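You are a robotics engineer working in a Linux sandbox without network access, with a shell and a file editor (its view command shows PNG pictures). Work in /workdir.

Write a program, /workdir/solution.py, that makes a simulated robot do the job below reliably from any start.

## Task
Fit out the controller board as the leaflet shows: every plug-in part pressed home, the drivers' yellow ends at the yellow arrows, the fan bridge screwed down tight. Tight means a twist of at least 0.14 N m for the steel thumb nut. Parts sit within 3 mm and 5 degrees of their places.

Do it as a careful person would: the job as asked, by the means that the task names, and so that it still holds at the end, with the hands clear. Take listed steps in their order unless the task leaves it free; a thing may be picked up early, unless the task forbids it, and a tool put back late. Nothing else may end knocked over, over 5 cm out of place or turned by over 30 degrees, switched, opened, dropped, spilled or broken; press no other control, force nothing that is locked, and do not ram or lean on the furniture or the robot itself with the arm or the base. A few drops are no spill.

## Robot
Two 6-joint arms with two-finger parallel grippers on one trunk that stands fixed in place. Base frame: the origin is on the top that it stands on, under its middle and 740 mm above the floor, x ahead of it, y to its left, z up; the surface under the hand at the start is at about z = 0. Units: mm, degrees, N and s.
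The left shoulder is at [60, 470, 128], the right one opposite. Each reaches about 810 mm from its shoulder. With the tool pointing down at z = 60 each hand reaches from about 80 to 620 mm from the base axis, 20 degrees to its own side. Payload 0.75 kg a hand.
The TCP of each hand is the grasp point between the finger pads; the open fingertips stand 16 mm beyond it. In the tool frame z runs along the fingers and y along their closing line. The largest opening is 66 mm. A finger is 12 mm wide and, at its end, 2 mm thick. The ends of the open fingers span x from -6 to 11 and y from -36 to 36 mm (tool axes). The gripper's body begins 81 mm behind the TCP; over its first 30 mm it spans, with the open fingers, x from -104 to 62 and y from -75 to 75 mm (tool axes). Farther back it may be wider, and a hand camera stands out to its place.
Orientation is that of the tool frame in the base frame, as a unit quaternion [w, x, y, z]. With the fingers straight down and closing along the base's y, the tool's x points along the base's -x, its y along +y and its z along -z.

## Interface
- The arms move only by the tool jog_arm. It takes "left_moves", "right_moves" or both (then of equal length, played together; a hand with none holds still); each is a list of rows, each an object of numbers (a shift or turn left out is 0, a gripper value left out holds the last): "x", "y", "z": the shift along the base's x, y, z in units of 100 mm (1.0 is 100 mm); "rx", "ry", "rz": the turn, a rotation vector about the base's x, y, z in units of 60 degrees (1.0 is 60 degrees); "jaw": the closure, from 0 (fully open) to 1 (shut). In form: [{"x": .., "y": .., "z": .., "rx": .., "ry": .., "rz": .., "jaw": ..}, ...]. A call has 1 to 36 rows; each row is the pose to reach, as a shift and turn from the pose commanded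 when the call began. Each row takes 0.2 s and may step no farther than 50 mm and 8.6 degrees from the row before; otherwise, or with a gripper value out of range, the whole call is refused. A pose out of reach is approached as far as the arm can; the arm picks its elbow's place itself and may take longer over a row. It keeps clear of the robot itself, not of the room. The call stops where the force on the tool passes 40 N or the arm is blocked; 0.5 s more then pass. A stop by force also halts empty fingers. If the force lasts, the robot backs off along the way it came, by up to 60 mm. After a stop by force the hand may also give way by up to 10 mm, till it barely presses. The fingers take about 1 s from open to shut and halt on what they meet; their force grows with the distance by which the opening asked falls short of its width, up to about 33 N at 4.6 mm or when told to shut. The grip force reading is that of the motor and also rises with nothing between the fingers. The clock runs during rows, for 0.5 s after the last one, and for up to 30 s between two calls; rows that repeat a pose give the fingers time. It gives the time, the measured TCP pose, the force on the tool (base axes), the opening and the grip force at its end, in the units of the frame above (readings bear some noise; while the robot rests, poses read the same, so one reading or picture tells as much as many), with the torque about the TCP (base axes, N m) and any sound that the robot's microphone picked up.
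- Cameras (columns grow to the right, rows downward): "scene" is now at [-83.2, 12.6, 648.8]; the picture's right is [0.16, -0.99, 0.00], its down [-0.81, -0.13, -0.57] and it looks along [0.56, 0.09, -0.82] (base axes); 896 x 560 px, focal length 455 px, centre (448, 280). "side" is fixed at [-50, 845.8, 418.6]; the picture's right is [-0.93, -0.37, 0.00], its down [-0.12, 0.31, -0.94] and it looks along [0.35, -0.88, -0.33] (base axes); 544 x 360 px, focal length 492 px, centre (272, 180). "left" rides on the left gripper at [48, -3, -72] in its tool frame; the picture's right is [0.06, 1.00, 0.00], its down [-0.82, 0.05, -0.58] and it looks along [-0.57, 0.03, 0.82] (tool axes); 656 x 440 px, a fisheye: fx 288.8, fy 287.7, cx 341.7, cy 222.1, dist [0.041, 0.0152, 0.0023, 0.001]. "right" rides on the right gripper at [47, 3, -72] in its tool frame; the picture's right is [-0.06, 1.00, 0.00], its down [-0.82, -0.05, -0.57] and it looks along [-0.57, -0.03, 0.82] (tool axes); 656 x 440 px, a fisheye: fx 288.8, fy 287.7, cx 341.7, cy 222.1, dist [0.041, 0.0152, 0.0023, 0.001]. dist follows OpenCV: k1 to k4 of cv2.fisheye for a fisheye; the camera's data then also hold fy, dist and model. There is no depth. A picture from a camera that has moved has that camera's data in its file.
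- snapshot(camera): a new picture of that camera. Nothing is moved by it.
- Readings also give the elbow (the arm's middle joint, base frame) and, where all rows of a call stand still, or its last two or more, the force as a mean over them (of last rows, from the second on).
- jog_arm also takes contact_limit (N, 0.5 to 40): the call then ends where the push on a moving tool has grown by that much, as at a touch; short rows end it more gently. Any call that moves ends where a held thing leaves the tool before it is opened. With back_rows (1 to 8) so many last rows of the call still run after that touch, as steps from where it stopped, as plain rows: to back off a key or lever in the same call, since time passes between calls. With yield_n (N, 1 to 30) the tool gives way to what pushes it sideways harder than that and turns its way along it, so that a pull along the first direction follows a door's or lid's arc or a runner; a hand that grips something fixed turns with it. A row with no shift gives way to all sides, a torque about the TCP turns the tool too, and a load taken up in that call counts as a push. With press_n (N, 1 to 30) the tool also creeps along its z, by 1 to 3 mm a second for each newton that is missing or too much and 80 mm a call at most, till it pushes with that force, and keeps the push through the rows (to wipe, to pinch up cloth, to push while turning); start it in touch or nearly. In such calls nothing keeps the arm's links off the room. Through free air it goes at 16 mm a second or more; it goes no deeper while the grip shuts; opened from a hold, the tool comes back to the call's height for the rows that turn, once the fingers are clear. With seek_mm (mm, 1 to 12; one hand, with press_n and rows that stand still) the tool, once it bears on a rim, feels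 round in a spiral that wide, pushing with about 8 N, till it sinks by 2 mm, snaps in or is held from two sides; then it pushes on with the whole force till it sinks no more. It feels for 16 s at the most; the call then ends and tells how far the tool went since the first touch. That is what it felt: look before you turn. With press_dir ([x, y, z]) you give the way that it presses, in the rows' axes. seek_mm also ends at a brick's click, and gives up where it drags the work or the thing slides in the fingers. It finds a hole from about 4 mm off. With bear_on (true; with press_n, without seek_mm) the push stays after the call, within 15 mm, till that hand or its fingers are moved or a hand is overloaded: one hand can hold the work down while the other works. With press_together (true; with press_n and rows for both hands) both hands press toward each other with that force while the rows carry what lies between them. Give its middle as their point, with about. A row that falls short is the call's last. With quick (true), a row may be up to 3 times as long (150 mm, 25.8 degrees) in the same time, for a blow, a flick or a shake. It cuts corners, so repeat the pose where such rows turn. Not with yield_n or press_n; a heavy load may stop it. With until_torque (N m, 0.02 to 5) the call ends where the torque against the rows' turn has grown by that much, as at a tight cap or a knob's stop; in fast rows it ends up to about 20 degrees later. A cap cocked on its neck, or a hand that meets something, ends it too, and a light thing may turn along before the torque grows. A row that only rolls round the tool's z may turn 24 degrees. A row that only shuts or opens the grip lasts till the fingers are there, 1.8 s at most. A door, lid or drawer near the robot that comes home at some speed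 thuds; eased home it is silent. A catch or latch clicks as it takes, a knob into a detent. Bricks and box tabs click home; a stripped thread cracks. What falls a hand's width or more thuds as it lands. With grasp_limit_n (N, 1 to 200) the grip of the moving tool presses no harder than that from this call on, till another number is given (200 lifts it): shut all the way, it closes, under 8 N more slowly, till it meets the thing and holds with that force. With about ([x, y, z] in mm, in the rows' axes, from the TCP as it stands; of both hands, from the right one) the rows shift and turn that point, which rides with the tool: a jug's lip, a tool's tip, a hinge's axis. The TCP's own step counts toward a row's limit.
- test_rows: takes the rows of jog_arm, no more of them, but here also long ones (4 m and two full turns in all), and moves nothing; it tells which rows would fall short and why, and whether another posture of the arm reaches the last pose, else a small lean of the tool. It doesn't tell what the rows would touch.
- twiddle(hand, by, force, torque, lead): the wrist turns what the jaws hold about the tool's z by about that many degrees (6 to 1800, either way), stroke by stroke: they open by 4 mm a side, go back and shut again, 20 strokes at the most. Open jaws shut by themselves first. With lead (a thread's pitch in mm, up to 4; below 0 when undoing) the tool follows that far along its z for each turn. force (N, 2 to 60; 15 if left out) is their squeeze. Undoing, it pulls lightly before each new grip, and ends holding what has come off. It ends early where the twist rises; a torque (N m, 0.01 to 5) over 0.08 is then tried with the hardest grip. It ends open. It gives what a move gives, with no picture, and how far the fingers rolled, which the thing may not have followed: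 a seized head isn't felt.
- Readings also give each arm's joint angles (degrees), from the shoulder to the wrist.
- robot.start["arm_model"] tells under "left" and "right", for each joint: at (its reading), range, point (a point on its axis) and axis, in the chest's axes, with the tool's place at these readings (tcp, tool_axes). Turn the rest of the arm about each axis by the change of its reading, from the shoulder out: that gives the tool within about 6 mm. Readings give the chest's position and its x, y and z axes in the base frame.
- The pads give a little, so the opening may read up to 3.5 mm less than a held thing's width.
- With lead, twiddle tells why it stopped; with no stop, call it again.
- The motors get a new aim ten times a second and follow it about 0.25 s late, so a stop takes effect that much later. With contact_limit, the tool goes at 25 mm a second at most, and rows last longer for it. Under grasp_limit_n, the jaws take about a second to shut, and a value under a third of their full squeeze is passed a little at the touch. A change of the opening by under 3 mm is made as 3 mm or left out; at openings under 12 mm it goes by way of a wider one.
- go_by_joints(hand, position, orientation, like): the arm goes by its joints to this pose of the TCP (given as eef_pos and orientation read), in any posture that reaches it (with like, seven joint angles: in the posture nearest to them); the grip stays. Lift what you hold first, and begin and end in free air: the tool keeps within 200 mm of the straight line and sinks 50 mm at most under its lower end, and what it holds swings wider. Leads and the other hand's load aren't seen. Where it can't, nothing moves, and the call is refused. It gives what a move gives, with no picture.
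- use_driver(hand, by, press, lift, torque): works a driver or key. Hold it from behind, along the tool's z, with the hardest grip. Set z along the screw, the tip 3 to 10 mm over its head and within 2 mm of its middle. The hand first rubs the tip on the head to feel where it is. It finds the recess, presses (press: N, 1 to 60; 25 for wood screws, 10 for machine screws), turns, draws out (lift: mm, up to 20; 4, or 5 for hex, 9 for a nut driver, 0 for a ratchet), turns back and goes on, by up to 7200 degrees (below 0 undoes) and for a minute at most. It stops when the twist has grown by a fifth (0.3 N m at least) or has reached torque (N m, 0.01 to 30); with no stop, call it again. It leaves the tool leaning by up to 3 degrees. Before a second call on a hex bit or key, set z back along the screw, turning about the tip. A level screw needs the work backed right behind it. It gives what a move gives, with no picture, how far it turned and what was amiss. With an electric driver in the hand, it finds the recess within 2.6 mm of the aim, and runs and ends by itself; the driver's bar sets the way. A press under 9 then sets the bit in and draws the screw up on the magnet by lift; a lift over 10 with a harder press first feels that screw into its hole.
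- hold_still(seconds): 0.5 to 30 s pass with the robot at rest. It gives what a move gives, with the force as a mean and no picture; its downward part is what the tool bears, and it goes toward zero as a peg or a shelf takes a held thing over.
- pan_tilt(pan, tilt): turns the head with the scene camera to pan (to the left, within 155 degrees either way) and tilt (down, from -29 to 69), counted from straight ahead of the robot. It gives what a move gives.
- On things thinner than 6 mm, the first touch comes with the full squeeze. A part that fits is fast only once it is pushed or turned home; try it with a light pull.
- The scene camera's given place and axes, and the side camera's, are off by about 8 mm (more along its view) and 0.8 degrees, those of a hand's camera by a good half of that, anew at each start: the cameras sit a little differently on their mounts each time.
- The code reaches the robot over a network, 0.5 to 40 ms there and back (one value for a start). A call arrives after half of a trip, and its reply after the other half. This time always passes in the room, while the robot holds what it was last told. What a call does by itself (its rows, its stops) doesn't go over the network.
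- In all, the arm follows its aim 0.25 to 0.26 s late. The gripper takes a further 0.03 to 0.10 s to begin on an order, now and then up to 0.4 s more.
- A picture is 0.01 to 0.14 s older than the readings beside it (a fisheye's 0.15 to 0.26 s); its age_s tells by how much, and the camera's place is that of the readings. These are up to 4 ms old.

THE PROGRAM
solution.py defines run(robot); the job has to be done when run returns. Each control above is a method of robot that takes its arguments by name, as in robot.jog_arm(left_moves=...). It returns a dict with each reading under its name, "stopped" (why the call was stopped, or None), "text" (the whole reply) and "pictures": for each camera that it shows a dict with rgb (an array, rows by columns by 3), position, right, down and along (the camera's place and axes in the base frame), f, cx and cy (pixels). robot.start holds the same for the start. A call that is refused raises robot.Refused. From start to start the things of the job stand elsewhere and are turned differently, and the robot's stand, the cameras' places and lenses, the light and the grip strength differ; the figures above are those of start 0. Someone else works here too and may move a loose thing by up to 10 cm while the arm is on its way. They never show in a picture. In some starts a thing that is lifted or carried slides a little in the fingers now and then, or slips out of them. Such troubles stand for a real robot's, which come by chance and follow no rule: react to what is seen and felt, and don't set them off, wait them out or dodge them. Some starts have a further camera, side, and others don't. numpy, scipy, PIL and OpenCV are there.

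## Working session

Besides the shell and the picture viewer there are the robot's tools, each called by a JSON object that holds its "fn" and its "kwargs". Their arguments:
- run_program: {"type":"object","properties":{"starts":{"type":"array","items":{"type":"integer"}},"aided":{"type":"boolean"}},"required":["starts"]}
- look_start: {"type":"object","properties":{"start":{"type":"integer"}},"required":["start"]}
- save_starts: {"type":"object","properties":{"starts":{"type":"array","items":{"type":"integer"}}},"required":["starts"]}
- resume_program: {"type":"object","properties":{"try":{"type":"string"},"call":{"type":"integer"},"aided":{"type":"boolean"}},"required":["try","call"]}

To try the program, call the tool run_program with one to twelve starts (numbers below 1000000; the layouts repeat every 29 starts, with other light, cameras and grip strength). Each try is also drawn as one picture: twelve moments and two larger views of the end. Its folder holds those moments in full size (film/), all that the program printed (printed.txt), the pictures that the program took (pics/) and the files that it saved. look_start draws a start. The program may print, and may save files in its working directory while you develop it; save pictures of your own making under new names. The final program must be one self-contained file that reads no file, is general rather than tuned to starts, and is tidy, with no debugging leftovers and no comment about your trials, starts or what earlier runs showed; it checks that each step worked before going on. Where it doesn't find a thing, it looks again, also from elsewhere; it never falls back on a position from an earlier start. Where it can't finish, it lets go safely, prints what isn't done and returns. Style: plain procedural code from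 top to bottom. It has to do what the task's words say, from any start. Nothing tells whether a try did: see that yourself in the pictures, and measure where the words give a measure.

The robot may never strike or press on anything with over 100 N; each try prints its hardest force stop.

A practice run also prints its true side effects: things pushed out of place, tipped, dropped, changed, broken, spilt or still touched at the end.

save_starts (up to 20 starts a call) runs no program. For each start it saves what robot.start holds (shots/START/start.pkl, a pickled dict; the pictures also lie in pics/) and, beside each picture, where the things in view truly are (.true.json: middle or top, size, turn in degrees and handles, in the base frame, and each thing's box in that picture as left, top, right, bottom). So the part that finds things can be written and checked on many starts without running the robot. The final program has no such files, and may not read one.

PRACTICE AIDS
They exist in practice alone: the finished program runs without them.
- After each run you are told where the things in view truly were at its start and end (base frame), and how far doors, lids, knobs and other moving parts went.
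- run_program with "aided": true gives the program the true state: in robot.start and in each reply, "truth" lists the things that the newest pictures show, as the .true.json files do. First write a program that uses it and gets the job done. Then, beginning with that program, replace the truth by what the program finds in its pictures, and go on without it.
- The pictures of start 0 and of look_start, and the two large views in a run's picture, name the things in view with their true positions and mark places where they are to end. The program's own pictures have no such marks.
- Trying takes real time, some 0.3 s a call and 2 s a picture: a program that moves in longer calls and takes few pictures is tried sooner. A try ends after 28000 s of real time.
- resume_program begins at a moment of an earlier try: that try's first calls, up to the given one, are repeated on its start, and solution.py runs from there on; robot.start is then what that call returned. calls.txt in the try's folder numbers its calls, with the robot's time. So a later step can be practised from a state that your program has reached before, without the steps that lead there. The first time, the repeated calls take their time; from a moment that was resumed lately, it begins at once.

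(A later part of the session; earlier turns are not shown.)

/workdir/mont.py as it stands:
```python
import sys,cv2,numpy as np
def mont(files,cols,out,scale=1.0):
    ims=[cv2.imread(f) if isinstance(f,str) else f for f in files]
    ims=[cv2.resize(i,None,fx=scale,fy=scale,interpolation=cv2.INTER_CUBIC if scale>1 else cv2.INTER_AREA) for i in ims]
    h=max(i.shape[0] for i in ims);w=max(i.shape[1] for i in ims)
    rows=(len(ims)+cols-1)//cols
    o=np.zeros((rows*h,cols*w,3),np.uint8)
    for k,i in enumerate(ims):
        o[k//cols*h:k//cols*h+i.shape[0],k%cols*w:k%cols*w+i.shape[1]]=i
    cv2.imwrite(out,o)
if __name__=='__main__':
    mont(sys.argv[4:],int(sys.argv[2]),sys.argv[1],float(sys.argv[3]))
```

```bash
cd /workdir; cat src/i_room.py src/l_plan.py
```

```text
# ---------------------------------------------------------------- the room that a hand needs and has

MAP_CORNER, MAP_SIZE = np.array([-150, -450]), (900, 1200)
MARGINS = (0.6, 1.5, 3, 12)
STRAY_HEIGHT = 22
BODY = planes_of([box((-104, 66), (-76, 76), (-200, -81), "finger"), box((-50, 50), (-50, 50), (-300, -200), "finger")])


def skin(solids, spacing):
    """Points on the sides of solids, in rings that lie closer where a solid is narrow."""
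    points = []
    for solid in solids:
        share, length = 0, norm(solid.upper[0] - solid.lower[0])
        while share < 1:
            ring = solid.lower + share * (solid.upper - solid.lower)
            step = spacing * np.clip(norm(ring[2] - ring[0]) / 25, 0.45, 1.2)
            for a, b in zip(ring, np.roll(ring, -1, 0)):
                points += list(np.linspace(a, b, int(norm(b - a) / step) + 1, endpoint=False))
            share += step / length
    return np.array(points)


FINGER_SKIN = skin(finger_solids(1), 4.5)
BODY_SKIN = np.array([(x, y, z) for x in np.linspace(-104, 66, 10) for y in np.linspace(-76, 76, 9)
                      for z in np.linspace(-81, -200, 6) if z == -81 or abs(y) == 76 or x in (-104, 66)]
                     + [(x, y, z) for x in (-45, 45) for y in (-45, 45) for z in (-230, -260, -295)])


def finger_points(gaps, reach=100):
    """Points on both fingers, up to reach behind the tips, in the tool's frame for each opening."""
    points = FINGER_SKIN[FINGER_SKIN[:, 2] > TIP[2] - reach] + np.multiply.outer(np.asarray(gaps) / 2, Y)[..., None, :]
    return np.concatenate([points, points * [1, -1, 1]], -2)


def carry_each(poses, points):
    return points @ np.swapaxes(poses[..., :3, :3], -1, -2) + poses[..., None, :3, 3]


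def relief(things):
    """Maps of how high things stand, one mm a cell, widened by each of the margins. The widest allows for stray parts."""
    heights = np.zeros(MAP_SIZE, np.float32)
    for thing in things:
        for solid, planes in zip(thing.shape.firm, thing.shape.bulk.planes):
            corners = carry(thing.pose, np.r_[solid.lower, solid.upper])[:, :2] - MAP_CORNER
            low = np.clip(np.floor(corners.min(0)), 0, MAP_SIZE).astype(int)
            high = np.clip(np.ceil(corners.max(0)) + 1, 0, MAP_SIZE).astype(int)
            normals = planes[:, :3] @ thing.pose[:3, :3].T
            rises = np.where(np.abs(normals[:, 2]) < 1e-4, 1e-4, normals[:, 2])
            cells = np.moveaxis(np.mgrid[low[0]:high[0], low[1]:high[1]], 0, 2) + MAP_CORNER
            levels = (planes[:, 3] + normals @ thing.pose[:3, 3] - cells @ normals[:, :2].T) / rises
            top, bottom = levels[..., rises > 0].min(2), levels[..., rises < 0].max(2)
            window = heights[low[0]:high[0], low[1]:high[1]]
            np.maximum(window, np.where(top >= bottom, top, 0), out=window)
    discs = [(np.hypot(*np.mgrid[-int(m) - 1:int(m) + 2, -int(m) - 1:int(m) + 2]) <= m + 0.45).astype(np.uint8) for m in MARGINS]
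    maps = [cv2.dilate(heights, disc) for disc in discs]
    return [*maps[:-1], np.maximum(maps[-1], STRAY_HEIGHT)]


def headroom(heights, points):
    """How far the lowest of each set of points lies over a map of heights."""
    cells = np.clip(np.rint(points[..., :2] - MAP_CORNER).astype(np.int32), 0, np.array(MAP_SIZE) - 1)
    return (points[..., 2] - heights[cells[..., 0], cells[..., 1]]).min(-1)


def side_room(maps, points):
    """The widest margin that each set of points keeps from things; below zero by as much as it sinks into them."""
    room = np.minimum(headroom(maps[0], points) - 0.7, 0)
    for margin, heights in zip(MARGINS[:3], maps):
        room = np.where(headroom(heights, points) >= 0.7, margin, room)
    return room


def hand_headroom(maps, tools, gap, carried=np.zeros((0, 3))):
    """How far a hand, and points that it carries, stay over things and a wide margin round them."""
    return headroom(maps[-1], carry_each(tools, np.r_[finger_points(gap)[::5], BODY_SKIN, carried]))


def hands_apart(tool, gap, tools, gaps, reach=45):
    """How far the fingers of hands at some poses stay from those of another hand, up to reach behind their tips."""
    relative = inverse(tool) @ tools
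    rooms = []
    for points, width in ((carry_each(relative, finger_points(gaps, reach)), gap),
                          (carry_each(inverse(relative), finger_points(gap, reach)), np.reshape(gaps, (-1, 1)))):
        points[..., 1] = np.abs(points[..., 1]) - width / 2
        rooms.append(clearance(FINGERS[1].bulk, points.reshape(-1, 3)).reshape(len(tools), -1).min(1))
    return np.minimum(*rooms)


def bodies_apart(tool, tools):
    """How far hands at some poses stay from the body of another hand, and it from theirs."""
    points = np.r_[BODY_SKIN, finger_points(30)[::9]]
    return np.minimum(*(clearance(BODY, carry_each(relative, points).reshape(-1, 3)).reshape(len(tools), -1).min(1)
                        for relative in (inverse(tool) @ tools, inverse(tools) @ tool)))


# ---------------------------------------------------------------- ways to grip a part

# The blocks by which each kind of part may be pinched, as ranges of x, y and z.
GRIP_BLOCKS = {"driver": [((-4.5, 9.4), (-6.35, 6.35), (4.05, 17)), ((-10.2, 10.2), (-7.6, 7.6), (0, 4.05))],
               "red fuse": [((-2.4, 2.4), (-9.5, 9.5), (0, 12.2))], "blue fuse": [((-2.4, 2.4), (-9.5, 9.5), (0, 12.2))],
               "relay": [((-7.6, 7.6), (-11.5, 11.5), (0, 24.8))], "memory stick": [((-4, 4), (-8.3, 8.3), (0, 32.2))],
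               "nut": [((-9.8, 9.8), (-9.8, 9.8), (4, 13.1))], "bridge": [((-19.6, 19.6), (-19.6, 19.6), (6, 21))],
               **{name: [((-5.9, 5.9), (-width / 2, width / 2), (0, 13.9))] for name, width in PLUG_WIDTHS.items()}}
PAD = np.array([(x, 0, TIP[2] - depth) for depth in (0, 1.4, 2.8, 4.2, 5.6) for x in TIP[0] + np.linspace(-4.5, 4.5, 10)])


def select(record, index):
    return Record(**{name: column[index] for name, column in vars(record).items()})


@functools.cache
def grips_of(kind):
    """Tool poses in a part's frame at which the fingertips can pinch it, with its width there and how well it is held."""
    tools, widths, holds = [], [], []
    for ranges in np.array(GRIP_BLOCKS[kind], float):
        for closing in (0, 1):
            across, face = 1 - closing, ranges.copy()
            if kind == "nut":
                face[across] = -2.6, 2.6
            spots = np.tile(face.mean(1), (49, 1))
            spots[:, [across, 2]] = np.reshape(np.meshgrid(*np.linspace(face[[across, 2], 0] + 0.8, face[[across, 2], 1] - 0.8, 7).T), (2, -1)).T
            for angle in range(0, 360, 15):
                for side in (1, -1):
                    approach = turn_about(np.eye(3)[closing], angle) @ -Z
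                    turn = frame(approach, np.cross(side * np.eye(3)[closing], approach))
                    pads = spots[:, None] + (PAD - TIP) @ turn.T
                    inside = np.clip(np.minimum(pads - face[:, 0], face[:, 1] - pads)[..., [across, 2]].min(2) + 0.5, 0, 1)
                    tips = inside.reshape(49, 5, 10)[:, 0] * inside.reshape(49, 5, 10)[:, 2]
                    lever = np.abs(tips @ (PAD[:10, 0] - TIP[0])) / (tips.sum(1) + 1e-6)
                    for index in np.nonzero(tips.sum(1) > 3)[0]:
                        tools.append(pose(turn, spots[index] - turn @ TIP))
                        widths.append(np.ptp(ranges[closing]))
                        holds.append(np.sqrt(inside[index].mean()) - 0.08 * lever[index])
    grips = Record(tools=np.array(tools), widths=np.array(widths), holds=np.array(holds))
    points = finger_points(grips.widths, 22)[:, ::2] * [1.15, 1, 1] - [0.5, 0, 0]
    clear = np.min([clearance(SHAPES[kind].bulk, carry_each(grips.tools, points + back * Z).reshape(-1, 3)).reshape(len(points), -1).min(1)
                    for back in (1, -5, -11)], 0)
    grips = select(grips, clear > -0.2)
    if kind == "nut":
        turns = np.array([pose(turn_about(Z, angle)) for angle in (0, 30, 60)])
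        grips = Record(tools=(turns[:, None] @ grips.tools).reshape(-1, 4, 4), widths=np.tile(grips.widths, 3), holds=np.tile(grips.holds, 3))
    return grips


def turning_grips():
    """Grips with a nut's axis on the tool's axis, so that the wrist can turn it."""
    heights = np.tile([5.0, 6.5, 8.0], 24)
    tools = [pose(turn_about(Z, 15 * (k // 3)) @ frame(-Z, X), (0, 0, height + TIP[2])) for k, height in enumerate(heights)]
    return Record(tools=np.array(tools), widths=np.full(72, 19.6), holds=1.3 - heights / 14)


# ---------------------------------------------------------------- planning how a part gets to its place

HALF_TURN = pose(turn_about(Z, 180))
STANDOFF = 50


def opening_for(widths, spare):
    return np.maximum(widths + spare, 12.5)


def slants(tools):
    return np.degrees(np.arccos(np.clip(-tools[..., 2, 2], -1, 1)))


def reach_room(arm, tools):
    """The least room of the joints at these poses, a little back from them and a little over them."""
    stations = np.array([tools, tools @ shift(0, 0, -STANDOFF), shift(0, 0, 30) @ tools])
    return joint_room(arm, joints_to(arm, stations, UPRIGHT_WRIST)).min(0)


def usable_grips(arm, maps, places, grips, steepest):
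    """The grips that a hand can take or leave among the things, with how far it may open there and what each is worth."""
    tools = places @ grips.tools
    grips = Record(**{**vars(grips), "at": tools, "room": reach_room(arm, tools)})
    grips = select(grips, (slants(tools) < steepest) & (grips.room > 2))
    grips = select(grips, headroom(maps[2], carry_each(grips.at, BODY_SKIN)) > 4)
    rooms = []
    for spare in (0, 3.4, 6, 9):
        points = finger_points(opening_for(grips.widths, spare) if spare else grips.widths)
        rooms.append(np.minimum(side_room(maps, carry_each(grips.at, points)),
                                side_room(maps, carry_each(grips.at @ shift(0, 0, -9), points[:, ::3]))))
    rooms = np.minimum.accumulate(rooms)[1:]
    margins = np.minimum(rooms, np.array([[1.4], [2.7], [4.2]])) + np.array([[0], [0.01], [0.02]])
    grips.margins = margins.max(0)
    grips.openings = opening_for(grips.widths, np.array([3.4, 6, 9])[margins.argmax(0)])
    grips.worths = grips.holds + 0.3 * np.sqrt(np.abs(grips.margins) / 3) * np.where(grips.margins > 0, 1, -2) \
        - 0.003 * slants(grips.at) - 0.3 * np.maximum(0, 1 - grips.room / 12)
    return select(grips, np.argsort(-grips.worths)[:np.sum(grips.margins > -1)])


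def fitting_grips(job, maps, kind, goals):
    """The grips with which the left hand can bring a part home, each with the pose that the part then has."""
    grips = turning_grips() if kind == "nut" else grips_of(kind)
    grips = select(grips, (slants(grips.tools) < 31) & (grips.holds > 0.55))
    goals = goals[::4] if kind == "nut" else goals
    grips = Record(**{name: np.concatenate([column] * len(goals)) for name, column in vars(grips).items()},
                   goals=np.repeat(goals, len(grips.tools), 0))
    grips = usable_grips(job.arms["left"], maps, grips.goals, grips, 32)
    tips = carry_each(grips.tools, TIP[None])[:, 0]
    across = np.abs(grips.tools[:, 1 if kind in ("driver", "bridge") else 0, 1]) < 0.5
    grips.worths += - 0.012 * slants(grips.tools) - 0.1 * np.maximum(0, 3 - tips[:, 2])
    if kind == "nut":
        grips.worths += 0.003 * np.minimum(grips.room, 60)
    else:
        grips.worths -= 0.2 * across + 0.03 * norm(tips[:, :2] - (kind == "driver") * np.array([2, 0]), axis=1)
    return select(grips, np.argsort(-grips.worths)[:np.sum(grips.margins > 0)])


def direct_plan(job, maps, thing, finals):
    """The best grip with which the left hand takes a part as it lies and brings it home, or None."""
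    finals = Record(**vars(finals), index=np.arange(len(finals.worths)))
    picks = usable_grips(job.arms["left"], maps, thing.pose, finals, 55)
    if len(picks.worths):
        totals = picks.worths + finals.worths[picks.index]
        best = totals.argmax()
        return Record(worth=totals[best], arm=job.arms["left"], pick=select(picks, best), aside=False)


@functools.cache
def meeting_poses():
    turns = Rotation.random(2500, np.random.default_rng(5)).as_matrix()
    places = [(x, y, z) for x, y in ((210, -10), (280, -10)) for z in (115, 150, 190)]
    return np.array([pose(turn, place) for place in places for turn in turns])


def meeting_places(job, maps, giver, taker):
    """The best poses of a part at which the right hand, with one grip, can pass it to the left one, with another."""
    places, costs = meeting_poses(), meeting_poses()[:, 2, 3] * 0.003
    for arm, grip in ((job.arms["right"], giver), (job.arms["left"], taker)):
        tools = places @ grip
        keep = (tools[:, 2, 2] < 0.3) & (tools[:, 1, 2] * np.sign(arm.shoulder[1]) < 0.3)
        places, costs, tools = places[keep], costs[keep], tools[keep]
        room = reach_room(arm, tools)
        costs = costs + 0.03 * np.maximum(0, 30 - room) + 0.3 * (tools @ arm.mount)[:, 2, 2]
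        places, costs = places[room > 8], costs[room > 8]
    clear = np.min([hand_headroom(maps, places @ grip @ shift(0, 0, back), 30) for grip in (giver, taker) for back in (0, -STANDOFF)], 0)
    return places[np.argsort(costs + 9 * (clear < 15))[:min(4, np.sum(clear >= 15))]]


def takers_for(giver, width, finals):
    """The final grips that leave room for the fingers of another grip, each worth less the nearer it comes to them."""
    finals = select(finals, finals.tools[:, :3, 2] @ giver[:3, 2] < 0.3)
    if len(finals.worths):
        apart = np.minimum(*(hands_apart(giver, width, finals.tools, gaps) for gaps in (finals.widths, opening_for(finals.widths, 6))))
        finals.worths = finals.worths - 0.2 * np.maximum(0, 3.5 - apart)
        finals = select(finals, apart > 0.8)
    if len(finals.worths):
        apart = bodies_apart(giver, finals.tools)
        finals.worths = finals.worths - 0.015 * np.maximum(0, 32 - apart)
        finals = select(finals, np.argsort(-finals.worths + 9 * (apart < 16))[:np.sum(apart >= 16)])
    return finals


def distinct(grips, count):
    return select(grips, np.sort(np.unique(grips.tools.round(1), axis=0, return_index=True)[1])[:count])


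def handover_plan(job, maps, thing, finals):
    """The best grip for the right hand to take a part with, so that the left one can take it over; or None."""
    picks = usable_grips(job.arms["right"], maps, thing.pose, grips_of(thing.kind), 50)
    finals, pairs = distinct(finals, 160), []
    for index in range(min(len(picks.worths), 500)):
        pick, leading = select(picks, index), max((pair[0] for pair in pairs), default=-9)
        takers = takers_for(pick.tools, pick.widths, select(finals, pick.worths + finals.worths > leading - 0.03))
        if len(takers.worths):
            pairs.append((pick.worths + takers.worths[0], pick, takers.tools[0]))
    for worth, pick, taker in sorted(pairs, key=lambda pair: -pair[0])[:12]:
        if len(meeting_places(job, maps, pick.tools, taker)):
            return Record(worth=worth - 0.35, arm=job.arms["right"], pick=pick, aside=False)


def moving_plan(job, maps, thing):
    """The best grip of either hand for carrying a part to a free spot, or None."""
    plans = []
    for arm in job.arms.values():
        picks = usable_grips(arm, maps, thing.pose, grips_of(thing.kind), 55)
        if len(picks.worths):
            plans.append(Record(worth=picks.worths[0], arm=arm, pick=select(picks, 0), aside=True))
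    return max(plans, key=lambda plan: plan.worth, default=None)


def resting_places(job, arm, maps):
    """Poses in which the part in a hand can be laid on a free spot that both hands reach, the best first."""
    held, spots = arm.held, np.array([(x, y, 0) for x in range(100, 380, 12) for y in range(-80, 130, 12)], float)
    taken = (maps[0] > 0.5).astype(np.uint8)
    room = cv2.distanceTransform(1 - taken, cv2.DIST_L2, 5)[tuple((spots[:, :2] - MAP_CORNER).astype(int).T)]
    far = np.max([norm(spots - one.shoulder * [1, 1, 0], axis=1) for one in job.arms.values()], 0)
    costs = 0.04 * np.maximum(0, 42 - room) + 0.012 * np.maximum(0, far - 510) + 0.02 * np.maximum(0, 150 - norm(spots, axis=1))
    order = np.argsort(costs + 9 * (room < held.shape.radius + 4))[:12]
    flats = FLAT_TURNS if held.kind in ("driver", "nut") else FLAT_TURNS[4:5] if held.kind == "bridge" else FLAT_TURNS[:4]
    turns = np.array([turn_about(Z, yaw) @ flat for flat in flats for yaw in range(0, 360, 30)])
    lifts = -lowest_points(held.kind, turns, np.zeros((len(turns), 3)))
    places = np.array([pose(turn, spot + lift * Z - turn @ held.shape.middle) for spot in spots[order] for turn, lift in zip(turns, lifts)])
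    tools = places @ inverse(held.in_hand)
    sunk = np.maximum(0, 0.5 - carry_each(tools, finger_points(held.width + 8, 50))[..., 2].min(1))
    costs = np.repeat(costs[order], len(turns)) + 0.004 * slants(tools) + 0.3 * sunk + 0.02 * np.maximum(0, 20 - reach_room(arm, tools)) \
        + 0.1 * np.tile(lifts, len(order)) / held.shape.radius - 0.6 * (places[:, 2, 2] > 0.9)
    places[:, 2, 3] += sunk
    tools[:, 2, 3] += sunk
    fit = (reach_room(arm, tools) > 2) & (sunk < 5) & (headroom(maps[2], carry_each(tools, BODY_SKIN)) > 6)
    fit &= headroom(maps[2], carry_each(tools, finger_points(held.width + 10)[::3])) > -0.5
    return places[fit][np.argsort(costs[fit])[:5]]
```

```bash
cd /workdir; cat src/g_look.py src/k_find.py src/k_survey.py
```

```text
# ---------------------------------------------------------------- taking pictures with the hands

def make_view(picture, camera):
    """A picture with its colours balanced on the mat."""
    lens = Record(focal=np.array([picture["f"], picture.get("fy", picture["f"])]),
                  centre=np.array([picture["cx"], picture["cy"]]), dist=picture.get("dist"))
    image = picture["rgb"].astype(np.float32)
    rows, columns = np.indices(image.shape[:2])
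    valid = (np.minimum(rows, image.shape[0] - 1 - rows) > 2) & (np.minimum(columns, image.shape[1] - 1 - columns) > 2)
    if lens.dist is not None:
        valid &= np.hypot(columns - lens.centre[0], rows - lens.centre[1]) < 1.11 * lens.focal[0]
    mat = (mat_mask(image) > 0) & valid
    gains = PAINT_COLOURS[0] / np.median(image[mat], 0) if mat.sum() > 3000 else np.ones(3)
    noise = 1.5 * np.median(np.abs(image - blur(image, 1.0))[valid]) * gains.mean()
    balanced = (image * gains).astype(np.float32)
    return Record(lens=lens, pose=camera, image=balanced, valid=valid.astype(np.float32), fingers=[],
                  smooth=blur(balanced, 0.55 + 0.08 * noise), sharp=blur(balanced, 0.5), grain=0.3 + 0.03 * noise)


def edges_met(view, thing):
    edges = visible_edges(view, thing, [])
    return np.mean(edge_terms(view, thing.pose, edges, 2)[1]) if len(edges.index) > 30 else 0


def locate(view, doubt, origin, board, others):
    """Corrects a view's pose, known to within doubt, by the grid and the board. Returns what they tell of it."""
    guess, prior = view.pose, inverse(doubt)
    marks = grid_marks(view)
    spread = np.sqrt(np.trace(doubt[3:, 3:]) / 3)
    if spread > 0.009 and len(marks.rays) > 25:
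        view.pose, lines = grid_lock(view, marks, 1.2 * spread)
        step = step_between(guess, view.pose)
        likely = doubt[:2, 2:] @ np.linalg.solve(doubt[2:, 2:], step[2:])
        view.pose[:2, 3] += likely + (origin - lines - likely + GRID_PITCH / 2) % GRID_PITCH - GRID_PITCH / 2
        if board is not None:
            view.pose = max((shift(x, y, 0) @ view.pose for x in (0, -GRID_PITCH, GRID_PITCH) for y in (0, -GRID_PITCH, GRID_PITCH)),
                            key=lambda camera: edges_met(Record(**{**vars(view), "pose": camera}), board))
        marks = grid_marks(view)
    for number, reach in enumerate((8, 5, 3, 2, 1.5, 1.2)):
        misses, moves = grid_terms(view.pose, marks, origin)
        weights = marks.strengths * tapered(misses, 1.2 * reach) / 0.5 ** 2
        view.marks_met = np.sum(np.abs(misses) < 1), len(misses)
        matrix, pull = moves.T * weights @ moves, -moves.T * weights @ misses
        if board is not None and number > 1:
            if number % 2 == 0:
                edges = visible_edges(view, board, others)
            if len(edges.index) > 10:
                misses, weights, moves = edge_terms(view, board.pose, edges, reach)
                moves[:, 3:] += np.cross(board.pose[:3, 3] - view.pose[:3, 3], moves[:, :3])
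                weighted = moves.T * weights * tapered(misses, 1.2 * reach) / 0.7 ** 2
                matrix, pull = matrix + weighted @ moves, pull - weighted @ misses
        view.pose = nudged(view.pose, np.linalg.solve(matrix + prior, pull + prior @ step_between(view.pose, guess)))
    return matrix


def look(job, arm):
    """A picture of a hand's camera, with the camera's true pose. The arm's model learns from it."""
    picture = job.robot.snapshot(camera=arm.hand)["pictures"][arm.hand]
    arm.joints = joints_for(arm, read_camera(picture) @ inverse(arm.mount), arm.joints)
    camera, moves = model_camera(arm, arm.joints)
    view = make_view(picture, camera)
    view.hand, view.gap, view.joints, view.picture = arm.hand, arm.gap, arm.joints, picture  # dev
    view.fingers = fingers_at(camera @ arm.grip, arm.gap)
    if job.grid is None:
        view.pose, job.grid = grid_lock(view, grid_marks(view), 0.06)
    doubt = moves @ arm.doubt @ moves.T + np.diag((1.5 * MODEL_NOISE) ** 2)
    certainty = locate(view, doubt, job.grid, job.board, job.things + in_hands(job, arm))
    met, count = view.marks_met
    view.located = met > 0.6 * count and np.linalg.eigvalsh(certainty * np.outer(MODEL_NOISE, MODEL_NOISE))[0] > 0.5
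    if met <= 0.6 * count:
        view.pose = tool_at(arm) @ inverse(arm.grip)
    if view.located:
        sighting = Record(joints=arm.joints, pose=view.pose, certainty=inverse(inverse(certainty) + np.diag(MODEL_NOISE ** 2)))
        arm.sightings = arm.sightings[:20] + arm.sightings[20:][-30:] + [sighting]
        calibrate(arm, 3 if len(arm.sightings) < 8 else 1)
        camera = model_camera(arm, arm.joints)[0]
    arm.fix = Record(camera=camera, step=step_between(camera, view.pose))
    view.tool = view.pose @ arm.grip
    view.fingers = fingers_at(view.tool, arm.gap)
    return view


def other_arm(job, arm):
    return job.arms["left" if arm.hand == "right" else "right"]


def in_hands(job, arm):
    """The other hand's fingers and what either hand holds, where they now are."""
    other = other_arm(job, arm)
    held = [make_thing(one.held.kind, tool_at(one) @ one.held.in_hand) for one in (arm, other) if one.held]
    return fingers_at(tool_at(other), other.gap) + held


def find_fingers(arm, views):
    """Measures where the fingers are in the camera's frame, from their outline in some views."""
    tool = inverse(true_mount(arm))
    prior = np.diag(np.repeat([1.0, 0.006], 3) ** -2)
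    first = tool
    for reach in (6, 4, 3, 2, 1.5):
        matrix, pull = prior, prior @ step_between(tool, first)
        for view in views:
            level = Record(**{**vars(view), "pose": shift(0, 0, 500), "fingers": []})
            for finger in fingers_at(level.pose @ tool, view.gap):
                edges = visible_edges(level, finger, [])
                misses, weights, moves = edge_terms(level, finger.pose, edges, reach)
                moves[:, 3:] += np.cross(finger.pose[:3, 3] - level.pose[:3, 3] - tool[:3, 3], moves[:, :3])
                outline = (edges.own.sum(0) == 1) & (edges.points[:, 2] > -25)
                weighted = moves.T * weights * outline * tapered(misses, 1.2 * reach) / len(views)
                matrix, pull = matrix + weighted @ moves, pull + weighted @ misses
        tool = nudged(tool, np.linalg.solve(matrix, pull))
    arm.grip = tool


# ---------------------------------------------------------------- finding the large things

CELL = 2.0
GROUND = np.stack(np.meshgrid(np.arange(-40, 640, CELL), np.arange(-200, 620, CELL), indexing="ij"), -1)
ON_THE_MAT = np.diag(np.array([8, 8, 0.3, 0.002, 0.002, 0.1]) ** -2)
FREE = np.diag(np.array([8, 8, 5, 0.08, 0.08, 0.1]) ** -2)


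def ground_at(height):
    return np.dstack([GROUND, np.full(GROUND.shape[:2], height)])


def open_pixels(view):
    """Which pixels of a view show something other than its rim and the fingers."""
    mask = view.valid.copy()
    for finger in view.fingers:
        for solid in finger.shape.solids:
            points = np.concatenate([np.linspace(a, b, 8) for a, b, *_ in solid_faces(solid)[1]])
            cv2.fillConvexPoly(mask, cv2.convexHull(pixels_of(view, carry(finger.pose, points)).astype(np.int32)), 0)
    return cv2.erode(mask, np.ones((7, 7)))


def ground_evidence(views, paint, height):
    """For each cell of the ground, how strongly the views speak for this paint at this height."""
    points, total, weights = ground_at(height), 0, 0.05
    for view in views:
        pixels = pixels_of(view, points)
        cells = colour_cells(sample(view.smooth, pixels))
        weight = sample(open_pixels(view), pixels) * (view.pose[2, 3] / norm(points - view.pose[:3, 3], axis=2)) ** 3
        total = total + weight * paint_evidence(cells, (PAINT_TABLE[0, cells] + PAINT_TABLE[-1, cells]) / 2, PAINT_NAMES.index(paint))
        weights = weights + weight
    return (total / weights).astype(np.float32)


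def footprint(solids, place, size, corner):
    mask = np.zeros(size, np.float32)
    for solid in solids:
        corners = (carry(place, solid.lower)[:, :2] - corner) / CELL
        cv2.fillConvexPoly(mask, np.rint(16 * corners[:, ::-1]).astype(np.int32), 1, shift=4)
    return mask


def best_place(evidence, solids, taken=(), yaws=range(-90, 90, 3)):
    """The level pose at which a footprint covers most evidence and has least round it, apart from what is taken."""
    half = int(max(norm(solid.lower, axis=1).max() for solid in solids) / CELL) + 6
    for thing in taken:
        evidence = evidence * (1 - cv2.dilate(footprint(thing.shape.firm, thing.pose, evidence.shape, GROUND[0, 0]), np.ones((3, 3))))
    padded = cv2.copyMakeBorder(evidence, half, half, half, half, cv2.BORDER_CONSTANT)
    best = -np.inf, None
    for yaw in yaws:
        inside = footprint(solids, pose(turn_about(Z, yaw)), (2 * half + 1,) * 2, -half * CELL)
        scores = cv2.matchTemplate(padded, 2 * inside - cv2.dilate(inside, np.ones((9, 9))), cv2.TM_CCORR)
        if scores.max() > best[0]:
            best = scores.max(), pose(turn_about(Z, yaw), (*GROUND.reshape(-1, 2)[scores.argmax()], 0))
    return best[1]


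def best_fit(things, views, known, prior):
    """Of some guesses at a large thing, the one whose edges fit the views best."""
    for thing in things:
        near = sorted(views, key=lambda view: -view_worth(view, thing.pose[:3, 3]))[:5]
        thing.met = refine(thing, near, known, (6, 4, 3, 2, 1.5, 1.2), prior)
    return max(things, key=lambda thing: thing.met)


def view_worth(view, point):
    """How well a view shows a point: its scale there, less where the rim or the fingers are near."""
    if not hasattr(view, "opening"):
        view.opening = blur(open_pixels(view), 8)
    offset = point - view.pose[:3, 3]
    return sample(view.opening, pixels_of(view, point[None]))[0] ** 4 * 200 * (-offset[2]) ** 0.5 / norm(offset) ** 1.5


def place_of_board(views):
    return best_place(ground_evidence(views, "pcb", PCB_TOP), SHAPES["board"].firm[1:2])


def find_bridge(views, known):
    place = best_place(ground_evidence(views, "teal", 13), SHAPES["bridge"].firm[:1], [t for t in known if t.kind != "rest"])
    lies = ((12, X, 0), (1, X, 0), (7, X, 4), (7, X, -4), (7, Y, 14), (7, Y, -14))
    guesses = [make_thing("bridge", place @ pose(turn_about(axis, tilt), (0, 0, height))) for height, axis, tilt in lies]
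    return best_fit([best_fit(guesses, views, known, FREE)], views, known, FREE)


def find_fixtures(job, views):
    """The leaflet, the tray, the holders, the bridge and its rest, as far as the views show them."""
    white = ground_evidence(views, "holder", 5)
    behind = carry(inverse(job.board.pose), ground_at(0))
    strip = best_place(ground_evidence(views, "paper", 3) * (behind[..., 0] > 150) * (behind[..., 1] < 240),
                       [block(0, 0, 14, 420, (0, 1), "paper")], yaws=range(-15, 16))
    found = [make_thing("leaflet", strip @ shift(-9, 0, 0))]
    before = carry(inverse(strip), ground_at(0))[..., 0] < -8
    white *= before & (behind[..., 1] > -320) & (behind[..., 1] < 260)
    wood = ground_evidence(views, "wood", 0) * before * (behind[..., 0] > -200)
    edge = np.cumsum(np.clip(wood, -1, 1).sum(0)).argmax()
    found.append(make_thing("bench", shift(job.board.pose[0, 3], GROUND[0, edge, 1] + CELL / 2, 0)))
    place = best_place(ground_evidence(views, "tray", 10), SHAPES["tray"].firm[:1])
    found.append(best_fit([make_thing("tray", place)], views, [], ON_THE_MAT))
    for _ in range(2):
        place = best_place(white, SHAPES["plug holder"].firm[:1], [job.board, *found])
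        guesses = [make_thing(kind, place @ pose(turn_about(Z, turn))) for kind in ("driver holder", "plug holder") for turn in (0, 180)]
        found.append(best_fit(guesses, views, [job.board], ON_THE_MAT))
    found.append(find_bridge(views, [job.board, *found]))
    rest = best_fit([make_thing("rest", best_place(white, SHAPES["rest"].firm, [job.board, *found]))], views, found, ON_THE_MAT)
    if rest.met < 0.35:
        rest.pose = pose(frame(Z, found[-1].pose[:3, 0]), found[-1].pose[:3, 3] * [1, 1, 0])
    return [*found, rest]


# ---------------------------------------------------------------- finding the small parts

TELLING_PAINTS = {"driver": ("navy", "purple", "yellow", "gold"), "red fuse": ("red",), "blue fuse": ("blue",), "relay": ("grey",),
                  "memory stick": ("cream",), "green plug": ("green",), "orange plug": ("orange",), "black plug": ("black",),
                  "nut": ("steel",)}
DULL_KINDS = ("blue fuse", "black plug", "nut", "memory stick")
HEIGHTS, LEAST_TRUST = (4, 10, 16, 23, 32), 0.025


def expectation(view, known):
    """For every other pixel of a view: its colour's cell, how likely known things make that, and their range."""
    rows, columns = view.valid.shape
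    rays = pixel_rays(view.lens, np.stack(np.meshgrid(np.arange(0, columns, 2), np.arange(0, rows, 2)), -1)) @ view.pose[:3, :3].T
    hits = trace(known, view.pose[:3, 3], rays.reshape(-1, 3))
    cells = colour_cells(view.smooth[::2, ::2])
    odds = background_odds(cells, hits.paints.reshape(cells.shape), 0.9)
    return cells, odds, (hits.ranges.reshape(cells.shape) * open_pixels(view)[::2, ::2]).astype(np.float32)


def part_evidence(views, known, kinds):
    """For each kind, height and cell of the ground: how strongly the views speak for such a part there."""
    points = np.array([ground_at(height) for height in HEIGHTS], np.float32)
    totals, weights = dict.fromkeys(kinds, 0), 0.25
    for view in views:
        cells, odds, ranges = expectation(view, known)
        pixels = (pixels_of(view, points) / 2).astype(np.float32)
        reach = norm(points - view.pose[:3, 3], axis=-1)
        weight = (sample(ranges, pixels) > reach - 8) * (view.pose[2, 3] / reach) ** 2 * (200 / reach)
        weights = weights + weight
        for kind in kinds:
            evidence = np.max([paint_evidence(cells, odds, PAINT_NAMES.index(paint)) for paint in TELLING_PAINTS[kind]], 0)
            totals[kind] = totals[kind] + weight * sample(np.maximum(evidence, -0.7).astype(np.float32), pixels)
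    return {kind: np.array([blur(level, 1.8) for level in total / weights]) for kind, total in totals.items()}


def peaks(evidence, allowed, count):
    """The places of the highest peaks that stand alone, with their heights."""
    best = np.maximum(evidence.max(0), 0).astype(np.float32)
    best = (best - cv2.morphologyEx(best, cv2.MORPH_OPEN, np.ones((17, 17))) - blur(best, 8)) * allowed
    i, k = np.nonzero((best == cv2.dilate(best, np.ones((11, 11)))) & (best > 0))
    order = np.argsort(-best[i, k])[:count]
    return [(best[a, b], np.r_[GROUND[a, b], HEIGHTS[evidence[:, a, b].argmax()]]) for a, b in zip(i[order], k[order])]


def work_area(job):
    """How readily a part is taken to lie on each cell of the ground; less so on the board, whose print misleads."""
    places = carry(inverse(job.board.pose), ground_at(0))
    allowed = (places[..., 1] < 252) & (places[..., 0] > -270) & ((places[..., 0] < 175) | (places[..., 1] < 222))
    for thing in job.things:
        places = carry(inverse(thing.pose), ground_at(0))
        if thing.kind == "leaflet":
            allowed &= places[..., 0] < -5
        if thing.kind == "bench":
            allowed &= places[..., 1] > -30
    robot = footprint(job.surroundings[0].shape.firm, np.eye(4), allowed.shape, GROUND[0, 0])
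    board = footprint(job.board.shape.firm[1:2], job.board.pose, allowed.shape, GROUND[0, 0])
    return allowed * (1 - cv2.dilate(robot, np.ones((11, 11)))) * (1 - 0.6 * board)


def best_views(views, point, count):
    """Some views that show a point well and from different sides."""
    worths, sides, chosen = np.array([view_worth(view, point) for view in views]), unit([view.pose[:3, 3] - point for view in views]), []
    for _ in range(count):
        index = worths.argmax()
        if worths[index] > 0.03:
            chosen.append(views[index])
            worths = worths * np.minimum(1, norm(sides - sides[index], axis=1) / 0.6)
    return chosen


def centre_of(thing):
    return carry(thing.pose, thing.shape.middle)


def overlaps(thing, others):
    """Whether a thing takes up room that another one has."""
    points = carry(thing.pose, 0.6 * thing.shape.edges.points[::3] + 0.4 * thing.shape.middle)
    return any(np.mean(clearance(other.shape.bulk, carry(inverse(other.pose), points)) < -0.5) > 0.2 for other in others)


def find_parts(job, views, wanted):
    """The parts that the views show beyond the known things, of each kind up to as many as wanted names."""
    known, allowed, found = [job.board, *job.things], work_area(job), []
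    for kinds in ([kind for kind in TELLING_PAINTS if kind not in DULL_KINDS], DULL_KINDS):
        kinds = [kind for kind in kinds if kind in wanted]
        evidence, guesses = part_evidence(views, known + found, kinds), []
        for kind in kinds:
            spots = peaks(evidence[kind], allowed, wanted.count(kind) + 3)
            for height, spot in spots:
                if height > 0.25 * spots[0][0] and len(best_views(views, spot, 4)) > 1:
                    guesses.append(fit_part(kind, spot, best_views(views, spot, 4), known + found))
        for holder in [thing for thing in job.things if thing.kind == "plug holder" and "memory stick" in kinds]:
            stick = make_thing("memory stick", holder.pose @ shift(*STICK_POCKET))
            guesses.append(fit_part(stick.kind, centre_of(stick), best_views(views, centre_of(stick), 4), known + found, [stick.pose]))
        for thing in sorted(guesses, key=lambda thing: -thing.trust):
            if thing.trust > LEAST_TRUST and [t.kind for t in found].count(thing.kind) < wanted.count(thing.kind) \
                    and not overlaps(thing, [t for t in known + found if t.kind in PART_SOLIDS]):
                found.append(thing)
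        job.guesses = getattr(job, "guesses", []) + guesses  # dev
    return found


# ---------------------------------------------------------------- surveying the work place

# Where each hand looks in the survey, from the board's middle, and toward which heading.
SURVEY = {"left": [(0, 0, 0), (140, 170, 50), (20, 190, 100), (-130, 130, 60), (-30, 120, -130), (-150, -20, -170),
                   (-40, -120, -100), (110, -70, -50), (150, 60, 10), (10, 20, -90)],
          "right": [(0, -150, 90), (-140, -170, 160), (-30, -130, 170), (130, -180, 50), (120, -210, -10), (-100, -200, -60),
                    (10, -190, 10)]}


def glance(job):
    """The board's place as the head's camera shows it. The arms are lifted aside first."""
    for arm in job.arms.values():
        follow(job, arm, [arm.home])
    take_reply(job, job.robot.pan_tilt(pan=22, tilt=58))
    take_reply(job, job.robot.hold_still(seconds=0.5))
    picture = job.robot.snapshot(camera="scene")["pictures"]["scene"]
    return place_of_board([make_view(picture, read_camera(picture))])


def survey(job, arm, place, turn):
    """Views of the mat from high above, each turned by so many degrees from its usual heading."""
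    maps = relief([*job.surroundings, obstacle([box((-300, 230), (-320, 400), (0, 70), "mat")], place),
                   obstacle(leaflet_solids(), place @ shift(185, 0, 0))])
    views = [look_at(job, arm, maps, carry(place, (x, y, 0)), 230, heading + turn) for x, y, heading in SURVEY[arm.hand]]
    go_home(job, arm, maps)
    return [view for view in views if view and view.marks_met[0] > 0.6 * view.marks_met[1]]


def first_survey(job):
    """Calibrates both arms and finds the board. Returns the views."""
    place, views = glance(job), []
    job.surroundings = surroundings(job, place)
    for arm in job.arms.values():
        own = survey(job, arm, place, 0)
        find_fingers(arm, own[-5:])
        views += own
        job.board = best_fit([make_thing("board", place_of_board(views))], views, [], ON_THE_MAT)
    job.surroundings = surroundings(job, job.board.pose)
    return views


def take_stock(job, views):
    """Makes the list of things anew: the fitted parts, and the fixtures and loose parts that the views show."""
    job.things = job.fitted + find_fixtures(job, views)
    wanted = [kind for kind, _ in job.tasks]
    for thing in job.fitted:
        wanted.remove(thing.kind)
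    job.things += find_parts(job, views, wanted)
    log(job, "stock", [(thing.kind, round(getattr(thing, "trust", 0), 2), check(job, thing)) for thing in job.things if thing.kind in PART_SOLIDS])  # dev
```

```bash
cd /workdir; cat dev.py xp.py edit.py lg.sh
```

```text
import os,sys,glob,pickle,time
os.environ['OPENBLAS_NUM_THREADS']='1'
for _f in sorted(glob.glob('/workdir/src/*.py')): exec(compile(open(_f).read(),_f,'exec'))
from mont import mont
np.set_printoptions(precision=2,suppress=True,linewidth=200)
def bgr(a): return np.ascontiguousarray(np.clip(a,0,255).astype(np.uint8)[...,::-1])
def ortho(v,x0,x1,y0,y1,z,s,T=np.eye(4),img=None):
    A,B=np.meshgrid(x0+(np.arange(int((x1-x0)*s))+.5)/s,y1-(np.arange(int((y1-y0)*s))+.5)/s)
    uv=pixels_of(v,carry(T,np.stack([A,B,np.full_like(A,z)],-1))).astype(np.float32)
    return cv2.remap(v.image if img is None else img,uv,None,cv2.INTER_CUBIC)
def old_views(name):
    L=pickle.load(open(f'/workdir/data/{name}.pkl','rb')); V=[]
    for kind,h,r,cmd in L:
        if kind=='snap':
            p=r['pictures'][h]; R=r['readings']
            T=pose(Rotation.from_matrix(np.array([p['right'],p['down'],p['along']]).T).as_matrix(),p['position'])
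            v=Record(image=p['rgb'].astype(np.float32),lens=Record(focal=np.array([p['f'],p.get('fy',p['f'])]),centre=np.array([p['cx'],p['cy']]),dist=p.get('dist')),pose=T.copy(),read=T,hand=h,aim=p.get('aim'),truth=r.get('truth'),cmd=cmd[h] if h in cmd else None)
            if h in('left','right'):
                w,x,y,z=R[h+'_orientation']; v.tool=pose(Rotation.from_quat([x,y,z,w]).as_matrix(),R[h+'_eef_pos']); v.q=np.array(R[h+'_joint angles'])[[0,1,3,4,5,6]]; v.gap=R[h+'_finger_gap']
            V.append(v)
    return L[0][2],V
def prep(v,fingers=()):
    v.image=v.image.astype(np.float32); m=mat_mask(v.image)>0; v.image=v.image*(PAINT_COLOURS[0]/np.median(v.image[m],0)).astype(np.float32); v.smooth=blur(v.image,0.6); v.sharp=blur(v.image,0.5)
    h,w=v.image.shape[:2]; yy,xx=np.mgrid[:h,:w]
    val=(np.hypot(xx-v.lens.centre[0],yy-v.lens.centre[1])<322)&(xx>3)&(yy>3)&(xx<w-4)&(yy<h-4)
    v.fingers=list(fingers); v.grain=0.35
    if not fingers:
        f=cv2.morphologyEx((blur(v.image,1).max(2)<75).astype(np.uint8),cv2.MORPH_OPEN,np.ones((9,9)))
        n,lab=cv2.connectedComponents(f); keep=np.unique(lab[380:]); f=np.isin(lab,keep[keep>0]).astype(np.uint8); f[:135]=0
        val&=cv2.dilate(f,np.ones((15,15)))==0
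    v.valid=val.astype(np.float32); return v
def overlay(v,things,others=(),centre=None,half=60,scale=4,gain=1.3,draw=True):
    if centre is None: c=np.array([328,220]); box=(0,0,656,440)
    else:
        c=pixels_of(v,np.array(centre,float)); box=(int(c[0]-half),int(c[1]-half),2*half,2*half)
    M=np.array([[scale,0,-scale*box[0]+(scale-1)/2],[0,scale,-scale*box[1]+(scale-1)/2]],float)
    im=bgr(cv2.warpAffine(v.image*gain,M,(int(box[2]*scale),int(box[3]*scale)),flags=cv2.INTER_CUBIC))
    for t in things if draw else []:
        e=visible_edges(v,t,[o for o in [*things,*others] if o is not t]); E=t.shape.edges
        d=E.tangents[e.index]*E.lengths[e.index,None]*0.3
        A=pixels_of(v,carry(t.pose,e.points-d))@M[:,:2].T+M[:,2]; B=pixels_of(v,carry(t.pose,e.points+d))@M[:,:2].T+M[:,2]
        for a,b in zip(A,B): cv2.line(im,tuple((a*16).astype(int)),tuple((b*16).astype(int)),(255,0,255),1,cv2.LINE_AA,4)
    return im
def fit_dims(build,P,insts,spacing=3,sched=(4,3,2,2,1.5,1.5,1.2),fixed=(),cam=True,sig=2.0,pose_sig=None,quiet=False):
    "insts: Records with pose, views, others; fits dims P, poses, and (cam) each view's pose against its grid information"
    names=[k for k in P if k not in fixed]; P=dict(P); P0=dict(P)
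    for reach in sched:
        sh=make_shape(build(Record(**P)),spacing); D=[]
        for k in names:
            Q=dict(P);Q[k]+=0.05; pl=planes_of([s for s in build(Record(**Q)) if s.role!='hull']).planes.astype(float)
            E=sh.edges; a=pl[E.solids[:,None],E.faces]; b=sh.seen.planes[E.solids[:,None],E.faces].astype(float)
            g=lambda p:p[...,3]-np.einsum('nfk,nk->nf',p[...,:3],E.points)
            A=np.concatenate([b[...,:3],E.tangents[:,None]],1)
            D.append(np.linalg.solve(A,np.c_[(g(a)-g(b))/0.05,np.zeros(len(A))][...,None])[...,0])
        D=np.array(D).reshape(len(names),len(sh.edges.points),3); n=len(names); N=n+6*len(insts)
        H=np.zeros((N,N)); g=np.zeros(N); st=[]; back=[]
        H[:n,:n]+=np.eye(n)/sig**2; g[:n]+=np.array([P0[k]-P[k] for k in names])/sig**2
        for i,t in enumerate(insts):
            t.shape=sh; sl=slice(n+6*i,n+6*i+6)
            if not hasattr(t,'pose0'): t.pose0=t.pose.copy()
            ps=np.array(getattr(t,'sig',pose_sig if pose_sig is not None else [10,10,10,.3,.3,.3]),float)
            H[sl,sl]+=np.diag(1/ps**2); g[sl]+=step_between(t.pose,t.pose0)/ps**2
            for v in t.views:
                e=visible_edges(v,t,t.others)
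                if len(e.index)<5: continue
                m,w,J=edge_terms(v,t.pose,e,reach); w=w*tapered(m,reach*1.1)/0.5**2
                A=np.zeros((len(m),N)); A[:,sl]=J; A[:,:n]=np.einsum('pnk,nk->np',D[:,e.index]@t.pose[:3,:3].T,J[:,:3])
                H+=A.T@(A*w[:,None]); g+=A.T@(w*m); st.append(np.c_[m,w])
                if cam:
                    if not hasattr(v,'pose0'): v.pose0=v.pose.copy()
                    C=-np.c_[J[:,:3],J[:,3:]+np.cross(t.pose[:3,3]-v.pose[:3,3],J[:,:3])]
                    Hc=C.T@(C*w[:,None])+v.H; gc=C.T@(w*m)+v.H@step_between(v.pose,v.pose0); B=A.T@(C*w[:,None])
                    H-=B@np.linalg.solve(Hc,B.T); g-=B@np.linalg.solve(Hc,gc); back.append((v,Hc,gc,B))
        x=np.linalg.solve(H,g)
        for k,d in zip(names,x): P[k]+=d
        for i,t in enumerate(insts): t.pose=nudged(t.pose,x[n+6*i:n+6*i+6])
        for v,Hc,gc,B in back: v.pose=nudged(v.pose,np.linalg.solve(Hc,gc-B.T@x))
    st=np.concatenate(st); sd=np.sqrt(np.diag(inverse(H)))
    if not quiet:
        print('n',len(st),'rms %.2f'%np.sqrt(np.average(st[:,0]**2,weights=st[:,1])),'within.7: %.2f'%np.mean((np.abs(st[:,0])<.7)&(st[:,1]>0.1)))
        print(', '.join('%s=%.2f'%(k,P[k])+('(%.1f)'%s if s>0.08 else '') for k,s in zip(names,sd)))
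    sh=make_shape(build(Record(**P)),spacing)
    for t in insts: t.shape=sh
    return P

KIND={'stepper driver':'driver','grey relay':'relay','steel thumb nut':'nut','green terminal plug':'green plug','orange terminal plug':'orange plug','black terminal plug':'black plug','red fuse':'red fuse','blue fuse':'blue fuse','memory stick':'memory stick'}
import signal,json
def watchdog(seconds):
    def stop(*a): raise SystemExit('watchdog')
    signal.signal(signal.SIGALRM,stop); signal.alarm(seconds)
watchdog(900)
def load_pic(f):
    p=json.load(open(f[:-3]+'json')); p['rgb']=cv2.imread(f)[...,::-1].copy(); return p
"experiment helpers"
import dev
from dev import *
START=os.getcwd().split('start')[-1]
class Tap:
    "counts calls; keeps truth and sounds"
    def __init__(s,robot,n=0): s.r=robot; s.start=robot.start; s.Refused=robot.Refused; s.truth={}; s.n=n; s.sounds=[]; s.note(robot.start)
    def note(s,r):
        for name in {o['name'] for o in r.get('truth') or []}: 
            new=[o for o in r['truth'] if o['name']==name]
            s.truth[name]=new+[o for o in s.truth.get(name,[]) if all(norm(np.subtract(o['centre'],q['centre']))>12 for q in new)] if name in('stepper driver','steel thumb nut') else new
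    def __getattr__(s,k):
        def f(**a):
            s.n+=1
            try: r=getattr(s.r,k)(**a)
            except s.Refused as e: open('log.txt','a').write('REFUSED %s %s\n'%(k,str(e)[:200])); raise
            s.note(r); s.last=r
            s.sounds+=[l for l in txt(r) if 'click' in l or 'thud' in l or 'crack' in l or 'sound' in l or 'hear' in l]
            return r
        return f
def txt(r): return [l for l in r['text'].split('\n') if not (':' in l and l.split(':')[0] in r and 'sound' not in l) and 'allow a turn' not in l]
def sounds(job): s=job.robot.sounds; job.robot.sounds=[]; return s or ''
def deg(s): return np.round(s*[1,1,1,57.3,57.3,57.3],1)
COUNT=[0]
def log(job,*a,shots=None):
    tag=''
    if shots:
        views,t,known=shots; COUNT[0]+=1; tag='#%d'%COUNT[0]; os.makedirs('shots',exist_ok=True); ims=[]
        for v in views:
            c=centre_of(t); half=int(np.clip(1.25*t.shape.radius*290/norm(c-v.pose[:3,3]),25,300)); ims.append(cv2.resize(overlay(v,[t],known,c,half,max(1,200//half),1.15),(240,240),interpolation=cv2.INTER_AREA))
            cv2.putText(ims[-1],tag+' '+str(a[0]),(2,14),0,0.45,(0,255,255))
        cv2.imwrite('shots/%03d.jpg'%COUNT[0],np.hstack(ims))
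        pickle.dump(([slim(v) for v in views],(t.kind,t.pose),[(k.kind,k.pose) for k in known if k.kind!='finger']),open('shots/%03d.pkl'%COUNT[0],'wb'))
    open('log.txt','a').write('%.0f/%d/%.0f '%(job.reply['t'],job.robot.n,time.process_time())+' '.join(map(str,a))+' '+tag+'\n')
def check(job,t,fresh=False):
    if not job.robot.truth: return centre_of(t).round().tolist()
    if fresh: job.robot.snapshot(camera='left')
    off=np.r_[job.grid%50-25,0]; c=centre_of(t)-off
    T=[o for n,l in job.robot.truth.items() if KIND.get(n)==t.kind for o in l]
    if not T: return 'no truth'
    o=min(T,key=lambda o:norm(c-o['centre']))
    return 'true %s yaw %s tilt %s, off %s tilt %.0f'%(o['centre'],o.get('yaw'),o.get('tilt'),(c-o['centre']).round(1),np.degrees(np.arccos(np.clip(t.pose[2,2],-1,1)))) if fresh or norm(c-o['centre'])>1.6 else 'ok'
def checkpoint(job,name,**more):
    os.makedirs('ck',exist_ok=True); r=job.robot; job.robot=None; g=vars(job).pop('guesses',None)
    pickle.dump((job,more),open('ck/%d.pkl'%r.n,'wb')); job.robot=r; open('log.txt','a').write('CHECKPOINT %d %s\n'%(r.n,name))
def restore(robot,run,n):
    job,more=pickle.load(open(f'/workdir/runs/{run}/ck/{n}.pkl','rb')); job.robot=Tap(robot,n); return job,Record(**more)
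def show(name,ims,cols=3,scale=1.0): mont(ims,cols,'/workdir/v/'+name+'.png',scale)
def slim(v):
    p=dict(v.picture); p['rgb']=cv2.imencode('.jpg',p['rgb'],[cv2.IMWRITE_JPEG_QUALITY,97,cv2.IMWRITE_JPEG_SAMPLING_FACTOR,cv2.IMWRITE_JPEG_SAMPLING_FACTOR_444])[1]
    return Record(**{**{k:x for k,x in vars(v).items() if k not in('image','smooth','sharp','valid','fingers','opening')},'picture':p})
def fat(v):
    p=dict(v.picture)
    if p['rgb'].ndim<3: p['rgb']=cv2.imdecode(p['rgb'],1)
    w=make_view(p,v.pose); vars(w).update(vars(v)); w.fingers=fingers_at(v.tool,v.gap); return w
def load_job(st):
    D=pickle.load(open(f'/workdir/data/survey_{st}.pkl','rb')); off=np.r_[(D['grid'])%50-25,0]
    V=[fat(v) for v in D['left']+D['right']]
    F=[make_thing(k,p) for k,p in pickle.load(open(f'/workdir/data/fix_{st}.pkl','rb'))]
    job=Record(board=F[0],things=F[1:],arms=D['arms'],grid=D['grid']); job.surroundings=surroundings(job,job.board.pose)
    T=[(KIND[o['name']],np.array(o['centre'])+off,o) for o in D['truth'] if o['name'] in KIND]
    return job,V,T,D
KIND['fan bridge']='bridge'
for _k in ('log','check','deg','sounds','checkpoint','txt'): setattr(dev,_k,globals()[_k])
def sub(p,*pairs):
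    p='/workdir/src/'+p+'.py'; s=open(p).read()
    for a,b in pairs:
        assert s.count(a)==1,(p,a,s.count(a)); s=s.replace(a,b)
    open(p,'w').write(s)
#!/bin/bash
# short log: lg.sh run [grep -v pattern]
cut -c1-400 runs/$1/log.txt | grep -v "^CHECK" | sed -e 's/stopped in row \([0-9]*\) ([a-z]* hand)/row \1/' -e 's/the force on the tool changed by as much as was asked; the commanded pose now lies on the row.s line, as far along as the tool got/CONTACT/' -e 's/it sank and bears again, or is held from two sides; the commanded pose is now the measured one/SANK/' -e 's/np.float64(\([-0-9.]*\))/\1/g' -e 's/  */ /g' | grep -v "${2:-zzzz}" | cut -c1-${3:-170}
```

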